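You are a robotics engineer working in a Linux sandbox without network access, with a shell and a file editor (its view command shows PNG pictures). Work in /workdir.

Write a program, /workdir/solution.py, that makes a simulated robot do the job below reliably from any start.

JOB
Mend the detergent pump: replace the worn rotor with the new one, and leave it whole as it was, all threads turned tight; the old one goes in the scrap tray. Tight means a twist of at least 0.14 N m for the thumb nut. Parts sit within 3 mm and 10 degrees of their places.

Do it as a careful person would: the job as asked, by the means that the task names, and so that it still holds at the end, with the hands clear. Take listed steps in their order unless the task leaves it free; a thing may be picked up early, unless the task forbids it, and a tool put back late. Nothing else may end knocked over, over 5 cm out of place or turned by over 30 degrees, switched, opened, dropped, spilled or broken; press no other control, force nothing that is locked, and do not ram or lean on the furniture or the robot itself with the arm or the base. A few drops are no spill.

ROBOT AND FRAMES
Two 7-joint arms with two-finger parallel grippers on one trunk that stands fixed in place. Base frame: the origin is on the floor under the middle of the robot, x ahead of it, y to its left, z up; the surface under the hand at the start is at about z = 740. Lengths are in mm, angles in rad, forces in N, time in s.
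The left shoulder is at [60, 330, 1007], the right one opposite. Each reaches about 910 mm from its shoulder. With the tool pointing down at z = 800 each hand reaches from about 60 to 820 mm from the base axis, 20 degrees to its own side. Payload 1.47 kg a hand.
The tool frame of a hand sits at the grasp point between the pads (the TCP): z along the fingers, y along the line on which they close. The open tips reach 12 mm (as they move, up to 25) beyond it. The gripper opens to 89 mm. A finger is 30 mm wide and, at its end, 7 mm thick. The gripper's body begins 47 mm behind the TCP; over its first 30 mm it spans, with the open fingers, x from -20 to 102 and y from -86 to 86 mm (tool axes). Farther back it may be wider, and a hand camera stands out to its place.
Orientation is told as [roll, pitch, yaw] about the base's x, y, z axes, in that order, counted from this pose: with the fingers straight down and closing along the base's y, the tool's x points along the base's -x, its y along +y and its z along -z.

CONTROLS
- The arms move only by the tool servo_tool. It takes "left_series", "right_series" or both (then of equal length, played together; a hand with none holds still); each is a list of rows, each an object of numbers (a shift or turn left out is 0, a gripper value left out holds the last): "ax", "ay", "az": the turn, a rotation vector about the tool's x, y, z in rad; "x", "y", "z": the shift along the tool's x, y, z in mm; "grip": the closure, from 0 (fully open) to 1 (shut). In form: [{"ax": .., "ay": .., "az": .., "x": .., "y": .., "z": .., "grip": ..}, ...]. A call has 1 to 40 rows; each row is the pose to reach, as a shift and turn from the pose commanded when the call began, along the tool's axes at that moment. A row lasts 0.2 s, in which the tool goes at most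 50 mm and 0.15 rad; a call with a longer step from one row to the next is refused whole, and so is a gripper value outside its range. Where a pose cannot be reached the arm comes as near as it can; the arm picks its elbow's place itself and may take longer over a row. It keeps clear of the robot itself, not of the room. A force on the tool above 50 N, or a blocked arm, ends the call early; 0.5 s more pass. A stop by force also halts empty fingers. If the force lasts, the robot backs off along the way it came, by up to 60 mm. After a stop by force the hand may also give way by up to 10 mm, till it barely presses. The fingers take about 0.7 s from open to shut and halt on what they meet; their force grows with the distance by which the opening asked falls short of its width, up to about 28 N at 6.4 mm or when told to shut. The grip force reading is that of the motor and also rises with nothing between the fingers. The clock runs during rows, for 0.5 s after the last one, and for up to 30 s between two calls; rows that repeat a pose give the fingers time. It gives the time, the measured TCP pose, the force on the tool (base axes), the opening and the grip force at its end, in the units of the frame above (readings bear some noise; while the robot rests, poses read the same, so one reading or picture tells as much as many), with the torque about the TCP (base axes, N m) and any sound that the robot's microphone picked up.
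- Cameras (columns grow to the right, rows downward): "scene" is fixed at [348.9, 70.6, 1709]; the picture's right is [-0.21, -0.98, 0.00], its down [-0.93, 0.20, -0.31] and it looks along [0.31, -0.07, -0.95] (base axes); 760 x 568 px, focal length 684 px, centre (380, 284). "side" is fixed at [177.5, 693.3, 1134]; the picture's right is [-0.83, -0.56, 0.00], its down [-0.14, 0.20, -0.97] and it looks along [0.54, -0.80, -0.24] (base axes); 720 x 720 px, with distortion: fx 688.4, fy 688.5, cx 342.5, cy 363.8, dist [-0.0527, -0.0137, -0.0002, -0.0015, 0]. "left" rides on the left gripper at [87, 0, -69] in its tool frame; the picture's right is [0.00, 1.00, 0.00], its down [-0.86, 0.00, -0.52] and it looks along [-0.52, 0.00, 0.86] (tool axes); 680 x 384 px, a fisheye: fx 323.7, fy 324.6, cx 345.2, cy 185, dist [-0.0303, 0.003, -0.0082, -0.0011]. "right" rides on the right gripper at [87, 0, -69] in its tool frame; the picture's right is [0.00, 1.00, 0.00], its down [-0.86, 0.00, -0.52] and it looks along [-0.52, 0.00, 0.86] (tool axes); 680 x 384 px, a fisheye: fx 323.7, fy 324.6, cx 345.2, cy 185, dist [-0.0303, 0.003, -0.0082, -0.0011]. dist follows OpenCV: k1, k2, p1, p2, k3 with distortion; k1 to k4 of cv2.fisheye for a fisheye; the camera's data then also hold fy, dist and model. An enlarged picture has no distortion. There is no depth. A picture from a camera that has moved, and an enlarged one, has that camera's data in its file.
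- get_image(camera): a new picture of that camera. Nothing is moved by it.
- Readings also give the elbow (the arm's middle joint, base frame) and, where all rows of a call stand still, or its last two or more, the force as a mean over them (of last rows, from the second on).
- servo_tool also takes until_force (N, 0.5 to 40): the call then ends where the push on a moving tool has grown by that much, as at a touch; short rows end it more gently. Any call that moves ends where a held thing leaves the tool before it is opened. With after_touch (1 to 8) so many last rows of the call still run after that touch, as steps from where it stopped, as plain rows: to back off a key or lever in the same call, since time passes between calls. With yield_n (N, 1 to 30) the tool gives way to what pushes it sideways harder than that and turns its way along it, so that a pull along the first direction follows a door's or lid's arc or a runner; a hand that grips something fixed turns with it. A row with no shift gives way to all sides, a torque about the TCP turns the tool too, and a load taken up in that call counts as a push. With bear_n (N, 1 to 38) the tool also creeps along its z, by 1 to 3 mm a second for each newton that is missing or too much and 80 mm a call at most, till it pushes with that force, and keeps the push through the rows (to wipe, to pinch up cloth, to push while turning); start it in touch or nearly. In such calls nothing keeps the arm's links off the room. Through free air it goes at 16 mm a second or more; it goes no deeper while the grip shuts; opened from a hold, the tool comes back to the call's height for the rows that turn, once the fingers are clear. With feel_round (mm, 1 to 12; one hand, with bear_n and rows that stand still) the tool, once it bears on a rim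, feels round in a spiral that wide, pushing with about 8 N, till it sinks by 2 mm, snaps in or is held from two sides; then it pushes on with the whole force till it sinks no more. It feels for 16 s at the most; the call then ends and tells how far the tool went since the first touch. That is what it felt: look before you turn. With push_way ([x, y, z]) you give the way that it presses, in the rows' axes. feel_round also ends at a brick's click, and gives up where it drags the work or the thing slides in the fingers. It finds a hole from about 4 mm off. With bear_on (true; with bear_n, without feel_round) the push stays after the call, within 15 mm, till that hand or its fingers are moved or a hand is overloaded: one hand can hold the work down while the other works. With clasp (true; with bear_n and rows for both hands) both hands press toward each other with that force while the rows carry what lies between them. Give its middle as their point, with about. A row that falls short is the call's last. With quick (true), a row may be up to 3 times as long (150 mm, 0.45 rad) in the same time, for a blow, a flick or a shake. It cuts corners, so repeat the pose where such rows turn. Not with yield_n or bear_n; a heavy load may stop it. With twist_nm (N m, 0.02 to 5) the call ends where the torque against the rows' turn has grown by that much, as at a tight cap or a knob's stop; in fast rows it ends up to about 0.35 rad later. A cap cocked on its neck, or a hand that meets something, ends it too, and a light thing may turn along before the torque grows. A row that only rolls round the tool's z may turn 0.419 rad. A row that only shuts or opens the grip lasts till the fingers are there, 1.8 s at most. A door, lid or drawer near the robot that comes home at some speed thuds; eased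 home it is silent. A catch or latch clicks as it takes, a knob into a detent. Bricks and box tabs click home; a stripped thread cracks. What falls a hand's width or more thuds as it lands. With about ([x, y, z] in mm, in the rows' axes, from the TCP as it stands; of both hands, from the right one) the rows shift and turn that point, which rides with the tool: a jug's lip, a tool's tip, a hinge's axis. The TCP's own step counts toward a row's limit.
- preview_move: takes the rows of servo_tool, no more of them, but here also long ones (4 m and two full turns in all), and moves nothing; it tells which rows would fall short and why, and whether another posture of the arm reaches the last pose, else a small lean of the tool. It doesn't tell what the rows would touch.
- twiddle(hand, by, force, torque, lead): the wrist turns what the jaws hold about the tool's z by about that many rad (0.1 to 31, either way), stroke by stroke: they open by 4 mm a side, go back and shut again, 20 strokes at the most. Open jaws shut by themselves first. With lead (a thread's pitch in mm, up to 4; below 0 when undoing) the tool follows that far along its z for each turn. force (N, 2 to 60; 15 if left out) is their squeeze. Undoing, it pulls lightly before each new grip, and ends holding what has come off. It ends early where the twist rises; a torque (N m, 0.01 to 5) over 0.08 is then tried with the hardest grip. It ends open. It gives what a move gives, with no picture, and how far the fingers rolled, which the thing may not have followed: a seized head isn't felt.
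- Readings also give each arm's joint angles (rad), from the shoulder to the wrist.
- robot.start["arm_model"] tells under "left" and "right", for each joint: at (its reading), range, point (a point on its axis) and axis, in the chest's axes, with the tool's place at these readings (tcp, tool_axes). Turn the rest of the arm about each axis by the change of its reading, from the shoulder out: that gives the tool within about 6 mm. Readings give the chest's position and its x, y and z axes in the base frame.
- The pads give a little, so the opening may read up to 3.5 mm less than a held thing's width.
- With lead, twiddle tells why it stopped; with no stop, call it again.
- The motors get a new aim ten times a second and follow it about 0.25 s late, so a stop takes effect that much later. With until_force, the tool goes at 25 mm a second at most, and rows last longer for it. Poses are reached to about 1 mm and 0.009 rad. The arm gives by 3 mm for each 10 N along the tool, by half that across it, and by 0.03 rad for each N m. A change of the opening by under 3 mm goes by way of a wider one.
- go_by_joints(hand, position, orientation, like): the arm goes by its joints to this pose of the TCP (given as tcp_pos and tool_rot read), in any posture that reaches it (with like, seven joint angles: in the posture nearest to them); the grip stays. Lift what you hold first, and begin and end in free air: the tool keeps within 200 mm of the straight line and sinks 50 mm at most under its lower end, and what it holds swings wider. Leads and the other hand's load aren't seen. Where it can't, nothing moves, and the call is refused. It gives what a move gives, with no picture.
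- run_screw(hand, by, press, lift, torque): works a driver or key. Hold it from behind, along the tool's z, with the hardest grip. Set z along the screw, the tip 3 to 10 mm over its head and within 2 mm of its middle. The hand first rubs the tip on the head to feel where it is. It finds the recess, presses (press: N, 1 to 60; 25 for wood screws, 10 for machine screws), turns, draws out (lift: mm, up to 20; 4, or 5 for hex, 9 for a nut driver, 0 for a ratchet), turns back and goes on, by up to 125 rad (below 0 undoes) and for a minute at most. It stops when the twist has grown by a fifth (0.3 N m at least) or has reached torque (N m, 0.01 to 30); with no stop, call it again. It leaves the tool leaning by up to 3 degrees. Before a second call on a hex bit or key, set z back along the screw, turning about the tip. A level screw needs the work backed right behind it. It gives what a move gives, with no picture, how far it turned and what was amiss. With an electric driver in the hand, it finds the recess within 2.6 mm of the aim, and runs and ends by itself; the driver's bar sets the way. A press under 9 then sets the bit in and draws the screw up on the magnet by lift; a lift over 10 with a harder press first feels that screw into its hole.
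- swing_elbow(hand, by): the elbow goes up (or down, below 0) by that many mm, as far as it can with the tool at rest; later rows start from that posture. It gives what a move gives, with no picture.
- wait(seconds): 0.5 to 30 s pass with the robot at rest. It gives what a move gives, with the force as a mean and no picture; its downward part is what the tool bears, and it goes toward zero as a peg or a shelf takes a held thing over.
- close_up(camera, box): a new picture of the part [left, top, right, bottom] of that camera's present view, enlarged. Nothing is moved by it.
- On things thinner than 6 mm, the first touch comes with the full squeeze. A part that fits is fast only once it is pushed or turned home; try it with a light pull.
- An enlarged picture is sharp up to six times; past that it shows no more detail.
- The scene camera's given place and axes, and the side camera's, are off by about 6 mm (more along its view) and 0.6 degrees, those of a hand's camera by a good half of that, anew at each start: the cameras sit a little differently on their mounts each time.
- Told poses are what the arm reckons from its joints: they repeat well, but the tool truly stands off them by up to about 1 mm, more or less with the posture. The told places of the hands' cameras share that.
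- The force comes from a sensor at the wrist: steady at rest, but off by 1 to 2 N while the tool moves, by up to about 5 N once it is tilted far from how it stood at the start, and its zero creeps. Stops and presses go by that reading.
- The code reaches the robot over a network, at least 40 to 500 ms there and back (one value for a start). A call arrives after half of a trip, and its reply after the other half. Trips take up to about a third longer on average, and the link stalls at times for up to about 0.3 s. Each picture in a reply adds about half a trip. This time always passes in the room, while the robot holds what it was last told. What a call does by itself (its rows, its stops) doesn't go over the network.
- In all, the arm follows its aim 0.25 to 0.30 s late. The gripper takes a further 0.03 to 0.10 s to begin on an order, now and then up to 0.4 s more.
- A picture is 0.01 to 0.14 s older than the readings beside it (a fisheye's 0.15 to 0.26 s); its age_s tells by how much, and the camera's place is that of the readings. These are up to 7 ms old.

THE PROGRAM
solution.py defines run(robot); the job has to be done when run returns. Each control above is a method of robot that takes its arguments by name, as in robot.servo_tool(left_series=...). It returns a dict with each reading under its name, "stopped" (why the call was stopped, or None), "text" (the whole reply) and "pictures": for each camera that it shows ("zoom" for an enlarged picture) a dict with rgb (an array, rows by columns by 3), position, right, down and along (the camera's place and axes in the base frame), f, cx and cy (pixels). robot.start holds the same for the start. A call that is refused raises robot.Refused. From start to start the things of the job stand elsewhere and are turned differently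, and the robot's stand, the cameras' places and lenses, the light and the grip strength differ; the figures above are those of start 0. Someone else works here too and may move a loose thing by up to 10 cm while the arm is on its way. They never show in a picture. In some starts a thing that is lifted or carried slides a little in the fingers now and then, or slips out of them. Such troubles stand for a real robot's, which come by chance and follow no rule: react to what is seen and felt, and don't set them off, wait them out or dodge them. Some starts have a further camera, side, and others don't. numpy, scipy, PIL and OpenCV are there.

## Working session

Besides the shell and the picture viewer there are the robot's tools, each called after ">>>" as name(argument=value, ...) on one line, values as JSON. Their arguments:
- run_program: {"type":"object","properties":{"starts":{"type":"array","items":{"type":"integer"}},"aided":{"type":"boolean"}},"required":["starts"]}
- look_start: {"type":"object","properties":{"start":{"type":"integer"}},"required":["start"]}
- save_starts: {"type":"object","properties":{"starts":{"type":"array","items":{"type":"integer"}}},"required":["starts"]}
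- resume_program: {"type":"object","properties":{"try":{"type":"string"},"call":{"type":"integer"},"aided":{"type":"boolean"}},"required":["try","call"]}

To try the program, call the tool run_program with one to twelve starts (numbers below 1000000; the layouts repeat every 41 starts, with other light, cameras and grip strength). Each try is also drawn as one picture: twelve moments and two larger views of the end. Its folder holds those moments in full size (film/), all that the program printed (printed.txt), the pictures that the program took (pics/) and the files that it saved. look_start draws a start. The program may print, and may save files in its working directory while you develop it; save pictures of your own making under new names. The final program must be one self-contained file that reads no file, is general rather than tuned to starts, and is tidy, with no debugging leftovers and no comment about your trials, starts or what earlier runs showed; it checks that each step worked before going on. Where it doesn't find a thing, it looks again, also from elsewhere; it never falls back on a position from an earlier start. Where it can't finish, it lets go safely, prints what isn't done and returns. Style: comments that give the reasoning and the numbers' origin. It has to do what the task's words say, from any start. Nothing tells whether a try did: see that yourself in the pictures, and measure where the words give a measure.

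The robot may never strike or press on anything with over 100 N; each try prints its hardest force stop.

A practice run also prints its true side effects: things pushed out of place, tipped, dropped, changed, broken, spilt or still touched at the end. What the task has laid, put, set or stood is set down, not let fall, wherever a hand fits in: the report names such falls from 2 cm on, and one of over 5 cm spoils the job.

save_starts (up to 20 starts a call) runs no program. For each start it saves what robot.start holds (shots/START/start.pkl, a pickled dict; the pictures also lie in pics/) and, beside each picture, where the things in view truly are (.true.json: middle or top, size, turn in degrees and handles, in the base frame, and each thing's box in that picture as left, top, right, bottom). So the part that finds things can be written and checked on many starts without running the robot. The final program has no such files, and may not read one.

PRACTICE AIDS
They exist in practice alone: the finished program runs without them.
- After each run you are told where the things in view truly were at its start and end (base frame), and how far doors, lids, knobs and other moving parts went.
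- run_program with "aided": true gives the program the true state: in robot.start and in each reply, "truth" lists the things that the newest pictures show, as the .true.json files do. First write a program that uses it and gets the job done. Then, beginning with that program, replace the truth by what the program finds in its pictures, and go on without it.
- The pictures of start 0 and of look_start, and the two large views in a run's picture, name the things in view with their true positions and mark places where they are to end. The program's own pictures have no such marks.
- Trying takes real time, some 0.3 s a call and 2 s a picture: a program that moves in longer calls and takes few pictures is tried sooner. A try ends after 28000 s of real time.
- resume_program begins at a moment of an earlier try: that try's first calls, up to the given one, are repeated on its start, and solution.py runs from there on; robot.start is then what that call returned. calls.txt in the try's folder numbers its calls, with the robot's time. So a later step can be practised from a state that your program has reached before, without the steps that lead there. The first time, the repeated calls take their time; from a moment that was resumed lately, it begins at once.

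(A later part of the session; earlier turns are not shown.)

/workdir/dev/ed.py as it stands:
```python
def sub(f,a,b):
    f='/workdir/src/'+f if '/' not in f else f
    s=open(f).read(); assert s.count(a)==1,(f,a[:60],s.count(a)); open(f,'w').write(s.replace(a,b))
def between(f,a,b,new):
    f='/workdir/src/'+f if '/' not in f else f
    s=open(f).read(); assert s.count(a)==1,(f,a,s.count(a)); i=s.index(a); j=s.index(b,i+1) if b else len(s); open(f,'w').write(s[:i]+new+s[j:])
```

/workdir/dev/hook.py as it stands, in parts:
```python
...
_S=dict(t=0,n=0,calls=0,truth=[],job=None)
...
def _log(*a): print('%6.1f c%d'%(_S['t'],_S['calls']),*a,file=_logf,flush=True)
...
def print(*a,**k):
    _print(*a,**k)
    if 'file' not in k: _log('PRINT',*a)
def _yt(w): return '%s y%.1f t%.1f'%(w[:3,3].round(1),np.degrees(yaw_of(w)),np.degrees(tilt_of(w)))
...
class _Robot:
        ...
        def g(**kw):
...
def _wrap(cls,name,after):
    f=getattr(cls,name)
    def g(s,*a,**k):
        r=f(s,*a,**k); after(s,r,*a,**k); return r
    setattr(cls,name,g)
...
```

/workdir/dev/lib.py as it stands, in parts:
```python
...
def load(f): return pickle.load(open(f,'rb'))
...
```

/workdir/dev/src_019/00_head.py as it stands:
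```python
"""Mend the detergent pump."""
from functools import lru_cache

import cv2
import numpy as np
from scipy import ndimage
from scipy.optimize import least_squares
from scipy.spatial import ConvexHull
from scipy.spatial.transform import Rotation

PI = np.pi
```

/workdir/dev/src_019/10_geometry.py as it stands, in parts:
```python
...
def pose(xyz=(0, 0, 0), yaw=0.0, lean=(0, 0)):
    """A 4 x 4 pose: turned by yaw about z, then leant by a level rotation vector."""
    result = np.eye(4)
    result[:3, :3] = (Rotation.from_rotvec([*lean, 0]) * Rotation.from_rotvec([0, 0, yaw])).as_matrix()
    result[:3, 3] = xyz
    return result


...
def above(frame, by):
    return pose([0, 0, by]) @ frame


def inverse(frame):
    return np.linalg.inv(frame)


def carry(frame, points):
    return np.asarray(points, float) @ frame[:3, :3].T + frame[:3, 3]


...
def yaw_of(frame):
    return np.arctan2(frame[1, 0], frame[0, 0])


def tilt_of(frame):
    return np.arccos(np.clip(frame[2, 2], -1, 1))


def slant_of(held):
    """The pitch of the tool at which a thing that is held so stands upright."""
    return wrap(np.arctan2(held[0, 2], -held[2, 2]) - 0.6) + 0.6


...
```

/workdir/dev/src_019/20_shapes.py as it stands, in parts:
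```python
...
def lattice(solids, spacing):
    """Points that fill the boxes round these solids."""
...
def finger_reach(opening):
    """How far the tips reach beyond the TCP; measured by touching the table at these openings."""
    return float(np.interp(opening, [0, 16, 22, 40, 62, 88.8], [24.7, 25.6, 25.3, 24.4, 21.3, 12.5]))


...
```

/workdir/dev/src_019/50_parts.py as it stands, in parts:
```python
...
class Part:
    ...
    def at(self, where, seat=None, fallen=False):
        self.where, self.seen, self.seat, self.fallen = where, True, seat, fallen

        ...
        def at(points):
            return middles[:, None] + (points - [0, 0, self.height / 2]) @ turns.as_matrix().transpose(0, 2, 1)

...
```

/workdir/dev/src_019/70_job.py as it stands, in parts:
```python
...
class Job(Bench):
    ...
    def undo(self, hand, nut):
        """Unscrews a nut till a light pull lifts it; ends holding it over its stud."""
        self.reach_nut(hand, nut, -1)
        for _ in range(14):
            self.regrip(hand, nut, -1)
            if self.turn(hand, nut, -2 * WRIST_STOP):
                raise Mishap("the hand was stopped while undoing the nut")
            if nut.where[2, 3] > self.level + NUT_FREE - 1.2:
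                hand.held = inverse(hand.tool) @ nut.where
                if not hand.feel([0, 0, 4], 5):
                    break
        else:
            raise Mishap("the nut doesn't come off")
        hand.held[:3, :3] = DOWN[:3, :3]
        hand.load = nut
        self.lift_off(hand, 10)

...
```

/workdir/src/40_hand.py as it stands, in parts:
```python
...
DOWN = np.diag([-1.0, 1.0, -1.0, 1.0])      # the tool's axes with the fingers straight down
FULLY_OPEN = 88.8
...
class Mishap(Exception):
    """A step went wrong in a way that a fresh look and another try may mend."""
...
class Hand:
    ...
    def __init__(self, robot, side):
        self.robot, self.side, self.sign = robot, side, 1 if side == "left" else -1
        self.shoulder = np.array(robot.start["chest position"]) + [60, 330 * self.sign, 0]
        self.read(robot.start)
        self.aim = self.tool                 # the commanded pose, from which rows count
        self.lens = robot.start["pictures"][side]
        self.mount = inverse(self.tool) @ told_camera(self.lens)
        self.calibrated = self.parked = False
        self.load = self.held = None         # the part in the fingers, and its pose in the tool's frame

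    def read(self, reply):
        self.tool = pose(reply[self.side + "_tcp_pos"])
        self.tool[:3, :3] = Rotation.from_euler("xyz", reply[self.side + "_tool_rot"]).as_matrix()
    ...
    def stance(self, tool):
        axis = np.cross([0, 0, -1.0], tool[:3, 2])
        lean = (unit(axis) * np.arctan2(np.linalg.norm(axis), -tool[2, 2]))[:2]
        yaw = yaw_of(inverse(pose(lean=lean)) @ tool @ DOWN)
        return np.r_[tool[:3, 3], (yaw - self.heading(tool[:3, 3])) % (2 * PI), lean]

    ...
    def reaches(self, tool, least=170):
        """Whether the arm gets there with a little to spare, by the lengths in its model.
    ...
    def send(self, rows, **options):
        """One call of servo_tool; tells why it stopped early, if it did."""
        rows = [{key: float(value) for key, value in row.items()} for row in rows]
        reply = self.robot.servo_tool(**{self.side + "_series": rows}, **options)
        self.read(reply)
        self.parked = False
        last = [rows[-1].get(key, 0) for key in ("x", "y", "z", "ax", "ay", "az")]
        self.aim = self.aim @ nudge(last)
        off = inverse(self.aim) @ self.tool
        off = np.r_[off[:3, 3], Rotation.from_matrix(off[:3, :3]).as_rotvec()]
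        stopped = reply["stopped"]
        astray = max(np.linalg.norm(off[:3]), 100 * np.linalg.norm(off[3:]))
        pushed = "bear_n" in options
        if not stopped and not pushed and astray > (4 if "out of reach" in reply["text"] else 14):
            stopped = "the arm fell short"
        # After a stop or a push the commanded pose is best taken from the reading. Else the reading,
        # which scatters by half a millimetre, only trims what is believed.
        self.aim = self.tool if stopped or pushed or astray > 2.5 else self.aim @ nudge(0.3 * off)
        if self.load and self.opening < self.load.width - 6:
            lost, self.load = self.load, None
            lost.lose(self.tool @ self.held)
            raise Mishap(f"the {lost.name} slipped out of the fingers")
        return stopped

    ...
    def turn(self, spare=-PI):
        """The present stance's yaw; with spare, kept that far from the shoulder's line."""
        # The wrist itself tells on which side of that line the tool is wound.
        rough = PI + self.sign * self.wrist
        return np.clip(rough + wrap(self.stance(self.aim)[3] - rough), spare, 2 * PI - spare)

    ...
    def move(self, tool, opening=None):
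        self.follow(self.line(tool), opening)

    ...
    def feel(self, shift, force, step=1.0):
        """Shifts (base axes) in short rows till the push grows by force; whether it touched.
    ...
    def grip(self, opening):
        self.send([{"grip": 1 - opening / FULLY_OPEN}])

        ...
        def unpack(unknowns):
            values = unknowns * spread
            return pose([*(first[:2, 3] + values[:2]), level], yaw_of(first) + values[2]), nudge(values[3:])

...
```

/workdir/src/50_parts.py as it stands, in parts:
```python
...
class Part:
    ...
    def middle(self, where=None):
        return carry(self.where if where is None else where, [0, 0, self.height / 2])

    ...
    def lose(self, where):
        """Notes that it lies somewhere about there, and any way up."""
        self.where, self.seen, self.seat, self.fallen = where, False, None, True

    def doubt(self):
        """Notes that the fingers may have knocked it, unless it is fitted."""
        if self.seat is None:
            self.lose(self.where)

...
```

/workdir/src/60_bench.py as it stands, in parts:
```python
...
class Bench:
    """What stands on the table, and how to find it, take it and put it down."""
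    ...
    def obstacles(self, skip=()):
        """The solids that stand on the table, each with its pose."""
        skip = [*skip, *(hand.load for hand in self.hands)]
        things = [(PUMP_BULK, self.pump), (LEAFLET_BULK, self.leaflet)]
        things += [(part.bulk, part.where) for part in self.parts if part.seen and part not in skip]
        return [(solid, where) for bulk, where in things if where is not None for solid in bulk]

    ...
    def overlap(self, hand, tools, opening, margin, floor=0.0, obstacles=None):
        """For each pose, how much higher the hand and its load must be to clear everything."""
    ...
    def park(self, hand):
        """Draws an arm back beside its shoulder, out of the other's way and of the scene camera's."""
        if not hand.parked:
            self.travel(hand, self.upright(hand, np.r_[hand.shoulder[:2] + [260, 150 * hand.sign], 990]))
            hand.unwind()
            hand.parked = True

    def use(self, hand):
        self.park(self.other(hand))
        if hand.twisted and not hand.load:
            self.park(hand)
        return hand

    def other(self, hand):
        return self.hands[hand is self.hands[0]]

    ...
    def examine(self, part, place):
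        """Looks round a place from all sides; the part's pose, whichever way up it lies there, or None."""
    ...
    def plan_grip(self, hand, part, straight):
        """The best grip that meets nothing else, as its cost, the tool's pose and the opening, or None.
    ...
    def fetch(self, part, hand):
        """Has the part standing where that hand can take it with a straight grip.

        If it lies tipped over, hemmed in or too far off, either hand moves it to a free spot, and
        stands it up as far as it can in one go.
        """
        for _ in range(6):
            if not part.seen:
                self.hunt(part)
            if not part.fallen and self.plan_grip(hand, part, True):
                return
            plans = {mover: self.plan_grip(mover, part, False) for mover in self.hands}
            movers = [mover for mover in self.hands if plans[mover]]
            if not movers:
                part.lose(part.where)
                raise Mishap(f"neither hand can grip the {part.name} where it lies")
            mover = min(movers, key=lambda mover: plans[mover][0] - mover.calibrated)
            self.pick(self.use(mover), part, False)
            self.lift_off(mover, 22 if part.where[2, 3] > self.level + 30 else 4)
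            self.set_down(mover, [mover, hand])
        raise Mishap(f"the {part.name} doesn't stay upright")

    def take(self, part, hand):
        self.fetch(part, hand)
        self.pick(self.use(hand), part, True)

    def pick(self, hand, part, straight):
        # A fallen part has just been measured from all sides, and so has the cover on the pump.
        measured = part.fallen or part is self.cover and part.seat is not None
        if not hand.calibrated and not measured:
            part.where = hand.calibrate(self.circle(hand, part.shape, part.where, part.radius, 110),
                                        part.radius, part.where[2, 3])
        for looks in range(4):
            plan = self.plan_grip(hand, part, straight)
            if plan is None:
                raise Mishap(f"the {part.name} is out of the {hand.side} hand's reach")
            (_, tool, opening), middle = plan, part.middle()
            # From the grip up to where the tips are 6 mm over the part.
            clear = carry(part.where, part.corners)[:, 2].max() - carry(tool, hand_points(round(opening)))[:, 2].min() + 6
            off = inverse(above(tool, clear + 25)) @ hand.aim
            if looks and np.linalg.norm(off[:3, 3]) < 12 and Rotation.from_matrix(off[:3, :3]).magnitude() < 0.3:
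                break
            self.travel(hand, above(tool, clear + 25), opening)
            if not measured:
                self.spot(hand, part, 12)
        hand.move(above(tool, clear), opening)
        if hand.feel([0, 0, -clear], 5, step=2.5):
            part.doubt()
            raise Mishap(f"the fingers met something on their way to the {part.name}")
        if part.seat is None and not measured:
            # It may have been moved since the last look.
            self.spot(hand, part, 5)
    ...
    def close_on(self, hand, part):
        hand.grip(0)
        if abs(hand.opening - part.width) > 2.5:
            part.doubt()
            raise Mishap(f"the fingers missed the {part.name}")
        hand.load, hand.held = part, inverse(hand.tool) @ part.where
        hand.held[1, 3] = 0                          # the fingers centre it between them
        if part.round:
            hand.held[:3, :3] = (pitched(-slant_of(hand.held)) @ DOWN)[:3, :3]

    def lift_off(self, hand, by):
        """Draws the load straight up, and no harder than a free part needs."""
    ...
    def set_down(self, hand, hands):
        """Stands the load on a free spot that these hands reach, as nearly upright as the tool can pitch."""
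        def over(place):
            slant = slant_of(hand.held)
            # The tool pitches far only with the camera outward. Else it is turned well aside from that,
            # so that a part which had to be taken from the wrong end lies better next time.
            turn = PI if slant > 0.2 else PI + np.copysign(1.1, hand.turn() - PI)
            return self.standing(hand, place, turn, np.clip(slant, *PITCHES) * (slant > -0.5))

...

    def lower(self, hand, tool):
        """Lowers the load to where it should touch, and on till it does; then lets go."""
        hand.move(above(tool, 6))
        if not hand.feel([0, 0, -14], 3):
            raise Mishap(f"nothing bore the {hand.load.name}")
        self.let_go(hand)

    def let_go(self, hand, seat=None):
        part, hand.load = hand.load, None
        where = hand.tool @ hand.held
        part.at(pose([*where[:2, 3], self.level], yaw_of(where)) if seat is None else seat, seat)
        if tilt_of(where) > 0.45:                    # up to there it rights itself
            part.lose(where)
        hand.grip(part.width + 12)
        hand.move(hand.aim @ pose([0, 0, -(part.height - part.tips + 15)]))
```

View /workdir/out/a.png

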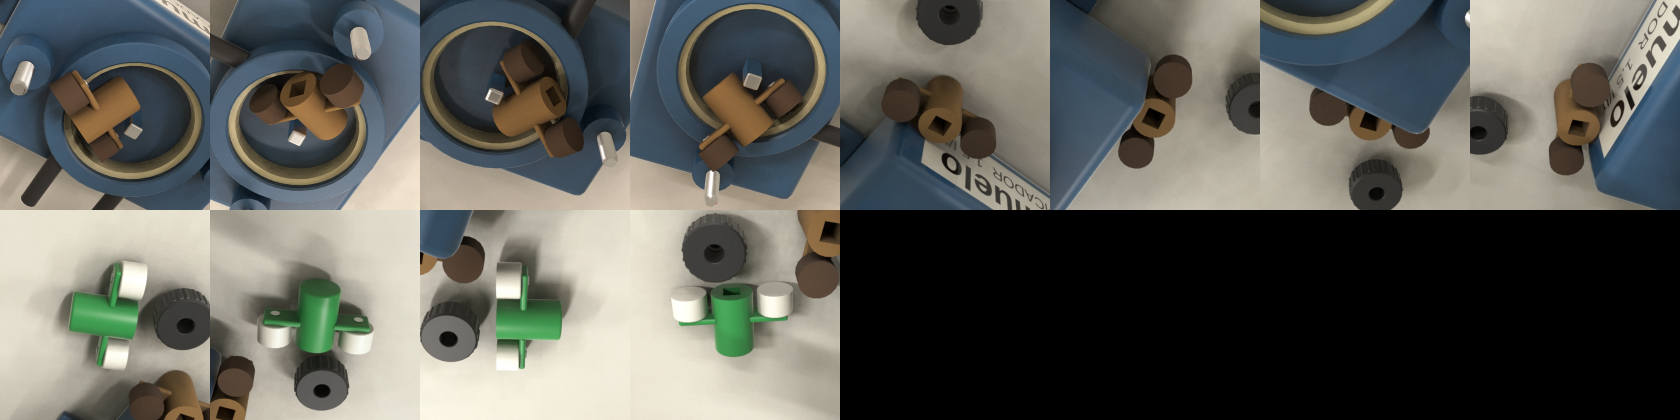

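```bash
cd /workdir && python - <<'EOF'
exec(open('dev/ed.py').read())
sub('40_hand.py','''in the tool's frame

    def read''','''in the tool's frame
        self.pinching = False                # whether that part is held just anyhow

    def read''')
sub('40_hand.py','if self.load and self.opening < self.load.width - 6:','if self.load and self.opening < 3:')
between('60_bench.py','            plans = {mover:','    def take(self','''            plans = {mover: self.plan_grip(mover, part, False) for mover in self.hands}
            movers = [mover for mover in self.hands if plans[mover]]
            on_knob = part is self.cover and tilt_of(part.where) > 2.9
            if movers and not on_knob:
                mover = self.use(min(movers, key=lambda mover: plans[mover][0] - mover.calibrated))
                self.pick(mover, part, False)
            else:
                mover = self.pinch(part)
            self.lift_off(mover, 22 if part.middle()[2] > self.level + 40 else 4)
            if on_knob:
                mover = self.hand_over(mover)
            self.set_down(mover, [mover, hand])
        raise Mishap(f"the {part.name} doesn't stay upright")

    def pinch(self, part):
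        """Grips a part that no proper grip reaches, from above by whatever sticks out most; gives the hand."""
        points, others, pinches = carry(part.where, lattice(part.shape, 3)), self.obstacles([part]), []
        for hand, yaw, aside in product(self.hands, np.arange(24) * PI / 12, (0, -10, 10, -20, 20)):
            tool = pose([*part.middle()[:2], self.level], yaw_of(part.where) + yaw) @ DOWN @ pose([aside, 0, 0])
            x, y, _ = carry(inverse(tool), points).T
            across = y[abs(x) < 17]
            if len(across) and np.ptp(across) < FULLY_OPEN - 12:
                tool, opening = tool @ pose([0, (across.min() + across.max()) / 2, 0]), np.ptp(across) + 10
                tool = above(tool, max(self.overlap(hand, [tool], wide, 1, 2, others)[0] for wide in (opening, opening - 12)))
                x, _, z = carry(inverse(tool), points).T
                covered = ((abs(x) < 13) & (z < finger_reach(opening) - 2)).mean()
                if covered > 0.03 and hand.reaches(tool):
                    pinches.append((covered + hand.calibrated - 0.01 * abs(hand.stance(tool)[3] - PI), hand, tool, opening))
        if not pinches:
            part.doubt()
            raise Mishap(f"neither hand can grip the {part.name} where it lies")
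        _, hand, tool, opening = max(pinches, key=lambda pinch: pinch[0])
        self.travel(self.use(hand), above(tool, 40), opening)
        if hand.feel([0, 0, -40], 5, step=2.5):
            part.doubt()
            raise Mishap(f"the fingers met something on their way to the {part.name}")
        hand.grip(0)
        hand.load, hand.held, hand.pinching = part, inverse(hand.tool) @ part.where, True
        return hand

    def hand_over(self, giver):
        """Passes the cover, pinched upside down, to the other hand by its knob; gives the hand that has it then.

        The hands lie level and face each other, so each makes half of the turn. Their fingers close
        crosswise, which keeps them 20 mm apart.
        """
        cover, taker = giver.load, self.other(giver)
        self.travel(giver, pose([420, 0, self.level + 180], PI, [-giver.sign * PI / 2, 0]) @ DOWN)
        cover.where = giver.tool @ giver.held
        tools = [cover.where @ pose([0, 0, cover.tips + finger_reach(cover.width)], yaw) @ DOWN for yaw in (-PI / 2, PI / 2)]
        tool = max(tools, key=lambda tool: tool[2, 0])              # the camera on top
        self.travel(taker, tool @ pose([0, 0, -50]), 56)
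        if not taker.feel(50 * tool[:3, 2], 5, step=2.5):
            taker.grip(0)
        keeper, leaver = giver, taker
        if abs(taker.opening - cover.width) < 2.5:
            keeper, leaver, giver.load = taker, giver, None
            self.close_on(taker, cover)
        leaver.grip(FULLY_OPEN)
        leaver.move(leaver.aim @ pose([0, 0, -60]))
        self.park(leaver)
        return keeper

''')
sub('60_bench.py','''        hand.load, hand.held = part, inverse(hand.tool) @ part.where
''','''        hand.load, hand.held, hand.pinching = part, inverse(hand.tool) @ part.where, False
''')
sub('70_job.py','''        hand.load = nut
''','''        hand.load, hand.pinching = nut, False
''')
sub('60_bench.py','''            slant = slant_of(hand.held)
            # The tool''','''            slant = 0 if hand.pinching else slant_of(hand.held)
            # The tool''')
between('60_bench.py','    def lower(self',None,'''    def lower(self, hand, tool):
        """Lowers the load to where it should touch, and on till it does; then lets go."""
        early = 18 if hand.pinching else 6           # what is only pinched may have swung down
        hand.move(above(tool, early))
        if not hand.feel([0, 0, -2 * early - 2], 3):
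            raise Mishap(f"nothing bore the {hand.load.name}")
        self.let_go(hand)

    def let_go(self, hand, seat=None):
        part, hand.load = hand.load, None
        where = hand.tool @ hand.held
        part.at(pose([*where[:2, 3], self.level], yaw_of(where)) if seat is None else seat, seat)
        if hand.pinching or tilt_of(where) > 0.45:   # up to there it rights itself
            part.lose(where)
        hand.grip(min(hand.opening + 12, FULLY_OPEN))
        hand.move(hand.aim @ pose([0, 0, -(part.height - part.tips + 15)]))
''')
sub('00_head.py','from functools import lru_cache\n','from functools import lru_cache\nfrom itertools import product\n')
EOF
cat > dev/t19.py <<'EOF'
exec(open('/workdir/dev/lib.py').read())
import time
st=load('shots/0/start.pkl')
class R: start=st
class Done(Exception): pass
for f in sorted(glob.glob('runs/018_*/fell*.pkl')):
    d=load(f)
    if not ('rotor' in d['name'] or d['name']=='cover' and d['true']['tilt']>90): continue
    b=Bench(R); b.level,b.pump=d['level'],pose(d['pump'][:3,3],yaw_of(d['pump'])%PI-PI); b.hands[0].calibrated=True
    part={'cover':b.cover,'worn rotor':b.worn,'new rotor':b.new}[d['name']]
    for p,(n,w,seen) in zip(b.parts,d['parts']):
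        if seen: p.at(w)
    b.use=lambda h:h
    b.around=lambda h,pt,dist,look=():[unpack(p) for p in d['near' if look else 'wide']]
    cf=f[:-4]+'_pose.npy'
    if not os.path.exists(cf): np.save(cf,b.examine(part,np.r_[d['true']['centre'][:2],d['level']]))
    part.at(np.load(cf),fallen=True)
    def travel(h,tool,opening):
        tool=above(tool,-40); x,y,z=carry(inverse(tool)@part.where,lattice(part.shape,3)).T
        m=(abs(x)<13)&(z<finger_reach(opening)-2)
        print('  pinch',h.side,h.stance(tool),'open %.0f'%opening,'tips %.1f'%(tool[2,3]-finger_reach(opening)-b.level),'covered %.2f depth %.1f'%(m.mean(),finger_reach(opening)-z[m].min())); raise Done
    b.travel=travel; t0=time.time()
    print(f,d['name'],d['true']['tilt'],'proper',[b.plan_grip(h,part,False) is not None for h in b.hands])
    try: b.pinch(part)
    except (Done,Mishap) as e: print('  ',e,'%.1fs'%(time.time()-t0))
EOF
python dev/t19.py
```

```text
runs/018_start19/fell3.pkl worn rotor 109 proper [False, False]
  pinch left [620.54 146.05 821.97   2.84   0.     0.  ] open 60 tips 60.7 covered 0.30 depth 15.9
    1.2s
runs/018_start41/fell3.pkl cover 180 proper [False, False]
  pinch left [454.78 120.13 760.27   4.41   0.     0.  ] open 82 tips 6.0 covered 0.25 depth 17.0
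    8.2s
runs/018_start42/fell3.pkl cover 180 proper [False, False]
  pinch left [539.4   36.57 760.57   1.86   0.     0.  ] open 82 tips 6.0 covered 0.28 depth 17.2
    8.3s
runs/018_start44/fell3.pkl worn rotor 180 proper [False, False]
  pinch left [568.73 209.99 767.81   0.66   0.     0.  ] open 59 tips 6.7 covered 0.86 depth 19.6
    6.2s
runs/018_start44/fell4.pkl new rotor 89 proper [True, True]
  pinch left [550.79 160.82 764.95   2.04   0.     0.  ] open 58 tips 3.7 covered 0.66 depth 13.6
    0.8s
runs/018_start47/fell3.pkl cover 176 proper [False, False]
  pinch left [429.05 168.55 760.57   1.92   0.     0.  ] open 82 tips 6.0 covered 0.29 depth 19.0
    8.2s
```

```bash
cd /workdir && python - <<'EOF'
exec(open('dev/ed.py').read())
sub('60_bench.py','''                    pinches.append((covered + hand.calibrated - 0.01 * abs(hand.stance(tool)[3] - PI), hand, tool, opening))
''','''                    merit = covered - 0.004 * opening + hand.calibrated - 0.01 * abs(hand.stance(tool)[3] - PI)
                    pinches.append((merit, hand, tool, opening))
''')
EOF
python dev/t19.py | head -2
cat > dev/x3.py <<'EOF'
_D=dict(plan=None,count={})
_travel=Bench.travel
def _tv(s,h,tool,opening=None):
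    if _D['plan'] is None:
        r=np.random.default_rng(int(abs(h.robot.start['left_tcp_pos'][0]*100)))
        P={}
        k=int(r.integers(4)); P['thumb nut',k]=r.uniform(0,0.7) if k<2 else r.uniform(0.4,1)
        k=int(r.integers(2)); P['cover',k]=r.uniform(0.15,0.45) if k==0 else r.uniform(0.55,0.85)
        if r.random()<0.5: P['worn rotor',0]=r.uniform(0,0.4)
        else: P['new rotor',-1]=r.uniform(0.55,1)
        _D['plan']=P; _log('PLAN',P)
    if h.load:
        n=h.load.name; by=_sys._getframe(1).f_code.co_name; by2=_sys._getframe(2).f_code.co_name
        if by2!='fetch' and by!='hand_over':
            c=_D['count'].get(n,0); _D['count'][n]=c+1
            if n=='new rotor' and by=='put_on': c=-1
            if (n,c) in _D['plan']: _S['drop']=_D['plan'].pop((n,c))
    try: return _travel(s,h,tool,opening)
    finally: _S['drop']=None
Bench.travel=_tv
_wrap(Bench,'pinch',lambda s,r,p:_log('PINCH',p.name,r.side,r.opening,_yt(p.where)))
_wrap(Bench,'hand_over',lambda s,r,g:_log('HANDOVER',g.side,'->',r.side,r.opening))
EOF
cat dev/rep.py; dev/build.sh dev/x3.py
```

```text
runs/018_start19/fell3.pkl worn rotor 109 proper [False, False]
  pinch left [616.65 135.91 823.6    4.69   0.     0.  ] open 42 tips 59.7 covered 0.29 depth 16.8
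import sys,glob,re
for d in sorted(glob.glob('/workdir/runs/%s_*'%sys.argv[1]),key=lambda d:int(d.split('start')[1])):
    try: L=open(d+'/log.txt').read().split('\n')
    except Exception: print(d,'no log'); continue
    print('==',d.split('/')[-1],open(d+'/printed.txt').read().strip().split('\n')[-2:])
    for l in L:
        if re.search('MISHAP|DROP|EXAM|any fallen|Error',l) or ('PICK' in l and ' any ' in l): print('  ',re.sub(r"\[\('.*",'',l)[:int(sys.argv[2]) if len(sys.argv)>2 else 170])
    qs={}
    for l in L:
        m=re.search(r'fit v\d+ (\S+) q(\S+)',l)
        if m and m[1] in('spot','check_seat','circle','recognise'): qs.setdefault(m[1],[]).append(float(m[2]))
    print('    minq',{k:sorted(v)[:2] for k,v in qs.items()},'snug',[l.split()[-1].split('/')[0] for l in L if 'SNUG True' in l],'nut',[l.split('NUT ')[1][:5] for l in L if ' NUT ' in l])
1790 solution.py
```

```bash
cd /workdir && sed -i "s/MISHAP|DROP|EXAM|/MISHAP|DROP|PINCH|HANDOVER|EXAM|/" dev/rep.py && wc -l src/*.py
```

```text
   12 src/00_head.py
  114 src/10_geometry.py
  157 src/20_shapes.py
  137 src/30_fit.py
   55 src/35_colour.py
  230 src/40_hand.py
  129 src/50_parts.py
  543 src/60_bench.py
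  289 src/70_job.py
 1666 total
```

>>> run_program(starts=[82,83,84,85,86,87,88,89], aided=true)

```text
start 82: the program ran to its end; ended at 753 s after 390 calls; force stops 0; side effects: none; picture: runs/020_start82/film.png
truly, at the start (base frame, mm): new rotor middle [572.0, -35.0, 753.0], turned -40.0 degrees; pump cover middle [620.0, 110.0, 809.0], turned -90.0 degrees; thumb nut middle [620.0, 158.0, 810.0], turned -90.0 degrees; thumb nut middle [620.0, 62.0, 810.0], turned -90.0 degrees; worn rotor middle [620.0, 110.0, 799.0], turned -90.0 degrees; scrap tray top [655.0, -158.0, 744.0], turned 175.0 degrees; scrap tray middle [655.0, -158.0, 754.0], turned 175.0 degrees
truly, at the end (base frame, mm): new rotor middle [620.0, 110.0, 799.0], turned -90.0 degrees; pump cover middle [620.0, 110.0, 809.0], turned -90.0 degrees; thumb nut middle [620.0, 158.0, 810.0], turned -160.0 degrees; thumb nut middle [620.0, 62.0, 810.0], turned 99.0 degrees; worn rotor middle [647.0, -149.0, 756.0], turned -38.0 degrees; scrap tray top [655.0, -159.0, 744.0], turned 175.0 degrees
the worn rotor slipped out of the fingers; trying again
the cover slipped out of the fingers; trying again
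the thumb nut slipped out of the fingers; trying again
The pump is mended.
t 752.9 views 49

start 83: the program ran to its end; ended at 1007 s after 484 calls; force stops 0; side effects: none; picture: runs/020_start83/film.png
truly, at the start (base frame, mm): new rotor middle [762.0, -146.0, 753.0], turned 40.0 degrees; pump cover middle [670.0, 60.0, 809.0], turned -90.0 degrees; thumb nut middle [670.0, 108.0, 810.0], turned -90.0 degrees; thumb nut middle [670.0, 12.0, 810.0], turned -90.0 degrees; worn rotor middle [670.0, 60.0, 799.0], turned -90.0 degrees; scrap tray top [598.0, -144.0, 744.0], turned -118.0 degrees; scrap tray middle [598.0, -144.0, 754.0], turned -118.0 degrees
truly, at the end (base frame, mm): new rotor middle [670.0, 60.0, 799.0], turned 90.0 degrees; pump cover middle [671.0, 60.0, 809.0], turned -90.0 degrees; thumb nut middle [670.0, 108.0, 810.0], turned -147.0 degrees; thumb nut middle [861.0, -72.0, 750.0], turned -175.0 degrees; worn rotor middle [588.0, -137.0, 756.0], turned -88.0 degrees; scrap tray top [598.0, -144.0, 744.0], turned -118.0 degrees
the cover slipped out of the fingers; trying again
the new rotor slipped out of the fingers; trying again
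the thumb nut slipped out of the fingers; trying again
neither hand can grip the thumb nut where it lies; trying again
neither hand can grip the thumb nut where it lies; trying again
neither hand can grip the thumb nut where it lies; trying again
neither hand can grip the thumb nut where it lies; trying again
neither hand can grip the thumb nut where it lies; trying again
neither hand can grip the thumb nut where it lies; trying again
Stopped, as too many tries failed. Not done: fit and tighten the second nut; draw the hands back.
t 1006.7 views 63

start 84: the program ran to its end; ended at 1209 s after 502 calls; force stops 0; side effects: none; picture: runs/020_start84/film.png
truly, at the start (base frame, mm): new rotor middle [649.0, 76.0, 753.0], turned -67.0 degrees; pump cover middle [670.0, 210.0, 809.0], turned -90.0 degrees; thumb nut middle [670.0, 258.0, 810.0], turned -90.0 degrees; thumb nut middle [670.0, 162.0, 810.0], turned -90.0 degrees; worn rotor middle [670.0, 210.0, 799.0], turned -90.0 degrees; scrap tray top [799.0, -25.0, 744.0], turned -125.0 degrees
truly, at the end (base frame, mm): new rotor middle [670.0, 210.0, 799.0], turned -90.0 degrees; pump cover middle [586.0, 221.0, 751.0], turned -90.0 degrees; thumb nut middle [543.0, 260.0, 748.0], turned -119.0 degrees; thumb nut middle [543.0, 180.0, 748.0], turned -147.0 degrees; worn rotor middle [794.0, -24.0, 756.0], turned 154.0 degrees; scrap tray top [799.0, -25.0, 744.0], turned -125.0 degrees
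the thumb nut is stuck; trying again
the worn rotor is not where it was; trying again
the new rotor slipped out of the fingers; trying again
the cover slipped out of the fingers; trying again
the cover is not where it was; trying again
the cover is not where it was; trying again
the cover is not where it was; trying again
the cover is not where it was; trying again
the cover is not where it was; trying again
the cover is not where it was; trying again
Stopped, as too many tries failed. Not done: fit the cover; fit and tighten the first nut; fit and tighten the second nut; draw the hands back.
t 1209.0 views 98

start 85: the program ran to its end; ended at 847 s after 390 calls; force stops 0; side effects: none; picture: runs/020_start85/film.png
truly, at the start (base frame, mm): new rotor middle [688.0, 54.0, 753.0], turned 2.0 degrees; pump cover middle [620.0, 260.0, 809.0], turned -90.0 degrees; thumb nut middle [620.0, 308.0, 810.0], turned -90.0 degrees; thumb nut middle [620.0, 212.0, 810.0], turned -90.0 degrees; worn rotor middle [620.0, 260.0, 799.0], turned -90.0 degrees; scrap tray top [565.0, -11.0, 744.0], turned -70.0 degrees; scrap tray middle [565.0, -11.0, 754.0], turned -70.0 degrees
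truly, at the end (base frame, mm): new rotor middle [620.0, 260.0, 799.0], turned -90.0 degrees; pump cover middle [621.0, 261.0, 809.0], turned -90.0 degrees; thumb nut middle [620.0, 308.0, 810.0], turned -91.0 degrees; thumb nut middle [620.0, 212.0, 810.0], turned 174.0 degrees; worn rotor middle [564.0, -12.0, 756.0], turned -125.0 degrees; scrap tray top [565.0, -11.0, 744.0], turned -70.0 degrees
the thumb nut slipped out of the fingers; trying again
the new rotor is not where it was; trying again
the new rotor slipped out of the fingers; trying again
the cover slipped out of the fingers; trying again
The pump is mended.
t 847.2 views 51

start 86: the program ran to its end; ended at 812 s after 383 calls; force stops 0; side effects: none; picture: runs/020_start86/film.png
truly, at the start (base frame, mm): new rotor middle [517.0, 8.0, 753.0], turned -82.0 degrees; pump cover middle [620.0, 210.0, 809.0], turned -90.0 degrees; thumb nut middle [620.0, 258.0, 810.0], turned -90.0 degrees; thumb nut middle [620.0, 162.0, 810.0], turned -90.0 degrees; worn rotor middle [620.0, 210.0, 799.0], turned -90.0 degrees; scrap tray top [687.0, 40.0, 744.0], turned 154.0 degrees; scrap tray middle [687.0, 40.0, 754.0], turned 154.0 degrees
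truly, at the end (base frame, mm): new rotor middle [620.0, 210.0, 799.0], turned -90.0 degrees; pump cover middle [538.0, 170.0, 751.0], turned -91.0 degrees; thumb nut middle [504.0, 258.0, 748.0], turned -139.0 degrees; thumb nut middle [593.0, 355.0, 748.0], turned -109.0 degrees; worn rotor middle [688.0, 41.0, 756.0], turned -114.0 degrees; scrap tray top [687.0, 40.0, 744.0], turned 154.0 degrees
the thumb nut slipped out of the fingers; trying again
the thumb nut slipped out of the fingers; trying again
the worn rotor slipped out of the fingers; trying again
the cover slipped out of the fingers; trying again
the cover is not where it was; trying again
the cover is not where it was; trying again
the cover is not where it was; trying again
the cover is not where it was; trying again
the cover is not where it was; trying again
the cover is not where it was; trying again
Stopped, as too many tries failed. Not done: fit the cover; fit and tighten the first nut; fit and tighten the second nut; draw the hands back.
t 811.5 views 60

start 87: the program ran to its end; ended at 1457 s after 608 calls; force stops 0; side effects: none; picture: runs/020_start87/film.png
truly, at the start (base frame, mm): new rotor middle [595.0, 23.0, 753.0], turned -17.0 degrees; pump cover middle [570.0, 210.0, 809.0], turned -90.0 degrees; thumb nut middle [570.0, 258.0, 810.0], turned -90.0 degrees; thumb nut middle [570.0, 162.0, 810.0], turned -90.0 degrees; worn rotor middle [570.0, 210.0, 799.0], turned -90.0 degrees; scrap tray top [736.0, -116.0, 744.0], turned -112.0 degrees
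truly, at the end (base frame, mm): new rotor middle [570.0, 210.0, 799.0], turned 90.0 degrees; pump cover middle [571.0, 210.0, 809.0], turned 90.0 degrees; thumb nut middle [570.0, 258.0, 810.0], turned -139.0 degrees; thumb nut middle [570.0, 162.0, 810.0], turned 168.0 degrees; worn rotor middle [721.0, -107.0, 756.0], turned 147.0 degrees; scrap tray top [736.0, -116.0, 744.0], turned -112.0 degrees
the thumb nut slipped out of the fingers; trying again
the new rotor slipped out of the fingers; trying again
the cover slipped out of the fingers; trying again
the cover was not found; trying again
the cover is not where it was; trying again
The pump is mended.
t 1457.1 views 69

start 88: the program ran to its end; ended at 788 s after 370 calls; force stops 0; side effects: none; picture: runs/020_start88/film.png
truly, at the start (base frame, mm): new rotor middle [542.0, -6.0, 753.0], turned 39.0 degrees; pump cover middle [570.0, 160.0, 809.0], turned -90.0 degrees; thumb nut middle [570.0, 208.0, 810.0], turned -90.0 degrees; thumb nut middle [570.0, 112.0, 810.0], turned -90.0 degrees; worn rotor middle [570.0, 160.0, 799.0], turned -90.0 degrees; scrap tray top [636.0, -135.0, 744.0], turned -72.0 degrees; scrap tray middle [636.0, -135.0, 754.0], turned -72.0 degrees
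truly, at the end (base frame, mm): new rotor middle [570.0, 160.0, 799.0], turned -90.0 degrees; pump cover middle [570.0, 161.0, 809.0], turned -90.0 degrees; thumb nut middle [570.0, 208.0, 810.0], turned 167.0 degrees; thumb nut middle [570.0, 112.0, 810.0], turned -26.0 degrees; worn rotor middle [637.0, -135.0, 756.0], turned -38.0 degrees; scrap tray top [636.0, -135.0, 744.0], turned -72.0 degrees
the thumb nut slipped out of the fingers; trying again
the cover slipped out of the fingers; trying again
the new rotor slipped out of the fingers; trying again
The pump is mended.
t 787.9 views 43

start 89: the program ran to its end; ended at 687 s after 366 calls; force stops 0; side effects: none; picture: runs/020_start89/film.png
truly, at the start (base frame, mm): new rotor middle [572.0, -39.0, 753.0], turned -170.0 degrees; pump cover middle [570.0, 210.0, 809.0], turned -90.0 degrees; thumb nut middle [570.0, 258.0, 810.0], turned -90.0 degrees; thumb nut middle [570.0, 162.0, 810.0], turned -90.0 degrees; worn rotor middle [570.0, 210.0, 799.0], turned -90.0 degrees; scrap tray top [652.0, 93.0, 744.0], turned 68.0 degrees; scrap tray middle [652.0, 93.0, 754.0], turned 68.0 degrees
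truly, at the end (base frame, mm): new rotor middle [570.0, 210.0, 799.0], turned -90.0 degrees; pump cover middle [570.0, 211.0, 809.0], turned -90.0 degrees; thumb nut middle [570.0, 258.0, 810.0], turned 124.0 degrees; thumb nut middle [403.0, 189.0, 748.0], turned -77.0 degrees; worn rotor middle [651.0, 93.0, 756.0], turned -112.0 degrees; scrap tray top [652.0, 93.0, 744.0], turned 68.0 degrees
the cover slipped out of the fingers; trying again
the new rotor slipped out of the fingers; trying again
the thumb nut slipped out of the fingers; trying again
the thumb nut is not where it was; trying again
the thumb nut is not where it was; trying again
the thumb nut is not where it was; trying again
the thumb nut is not where it was; trying again
the thumb nut is not where it was; trying again
the thumb nut is not where it was; trying again
the thumb nut is not where it was; trying again
Stopped, as too many tries failed. Not done: fit and tighten the second nut; draw the hands back.
t 686.6 views 59
```

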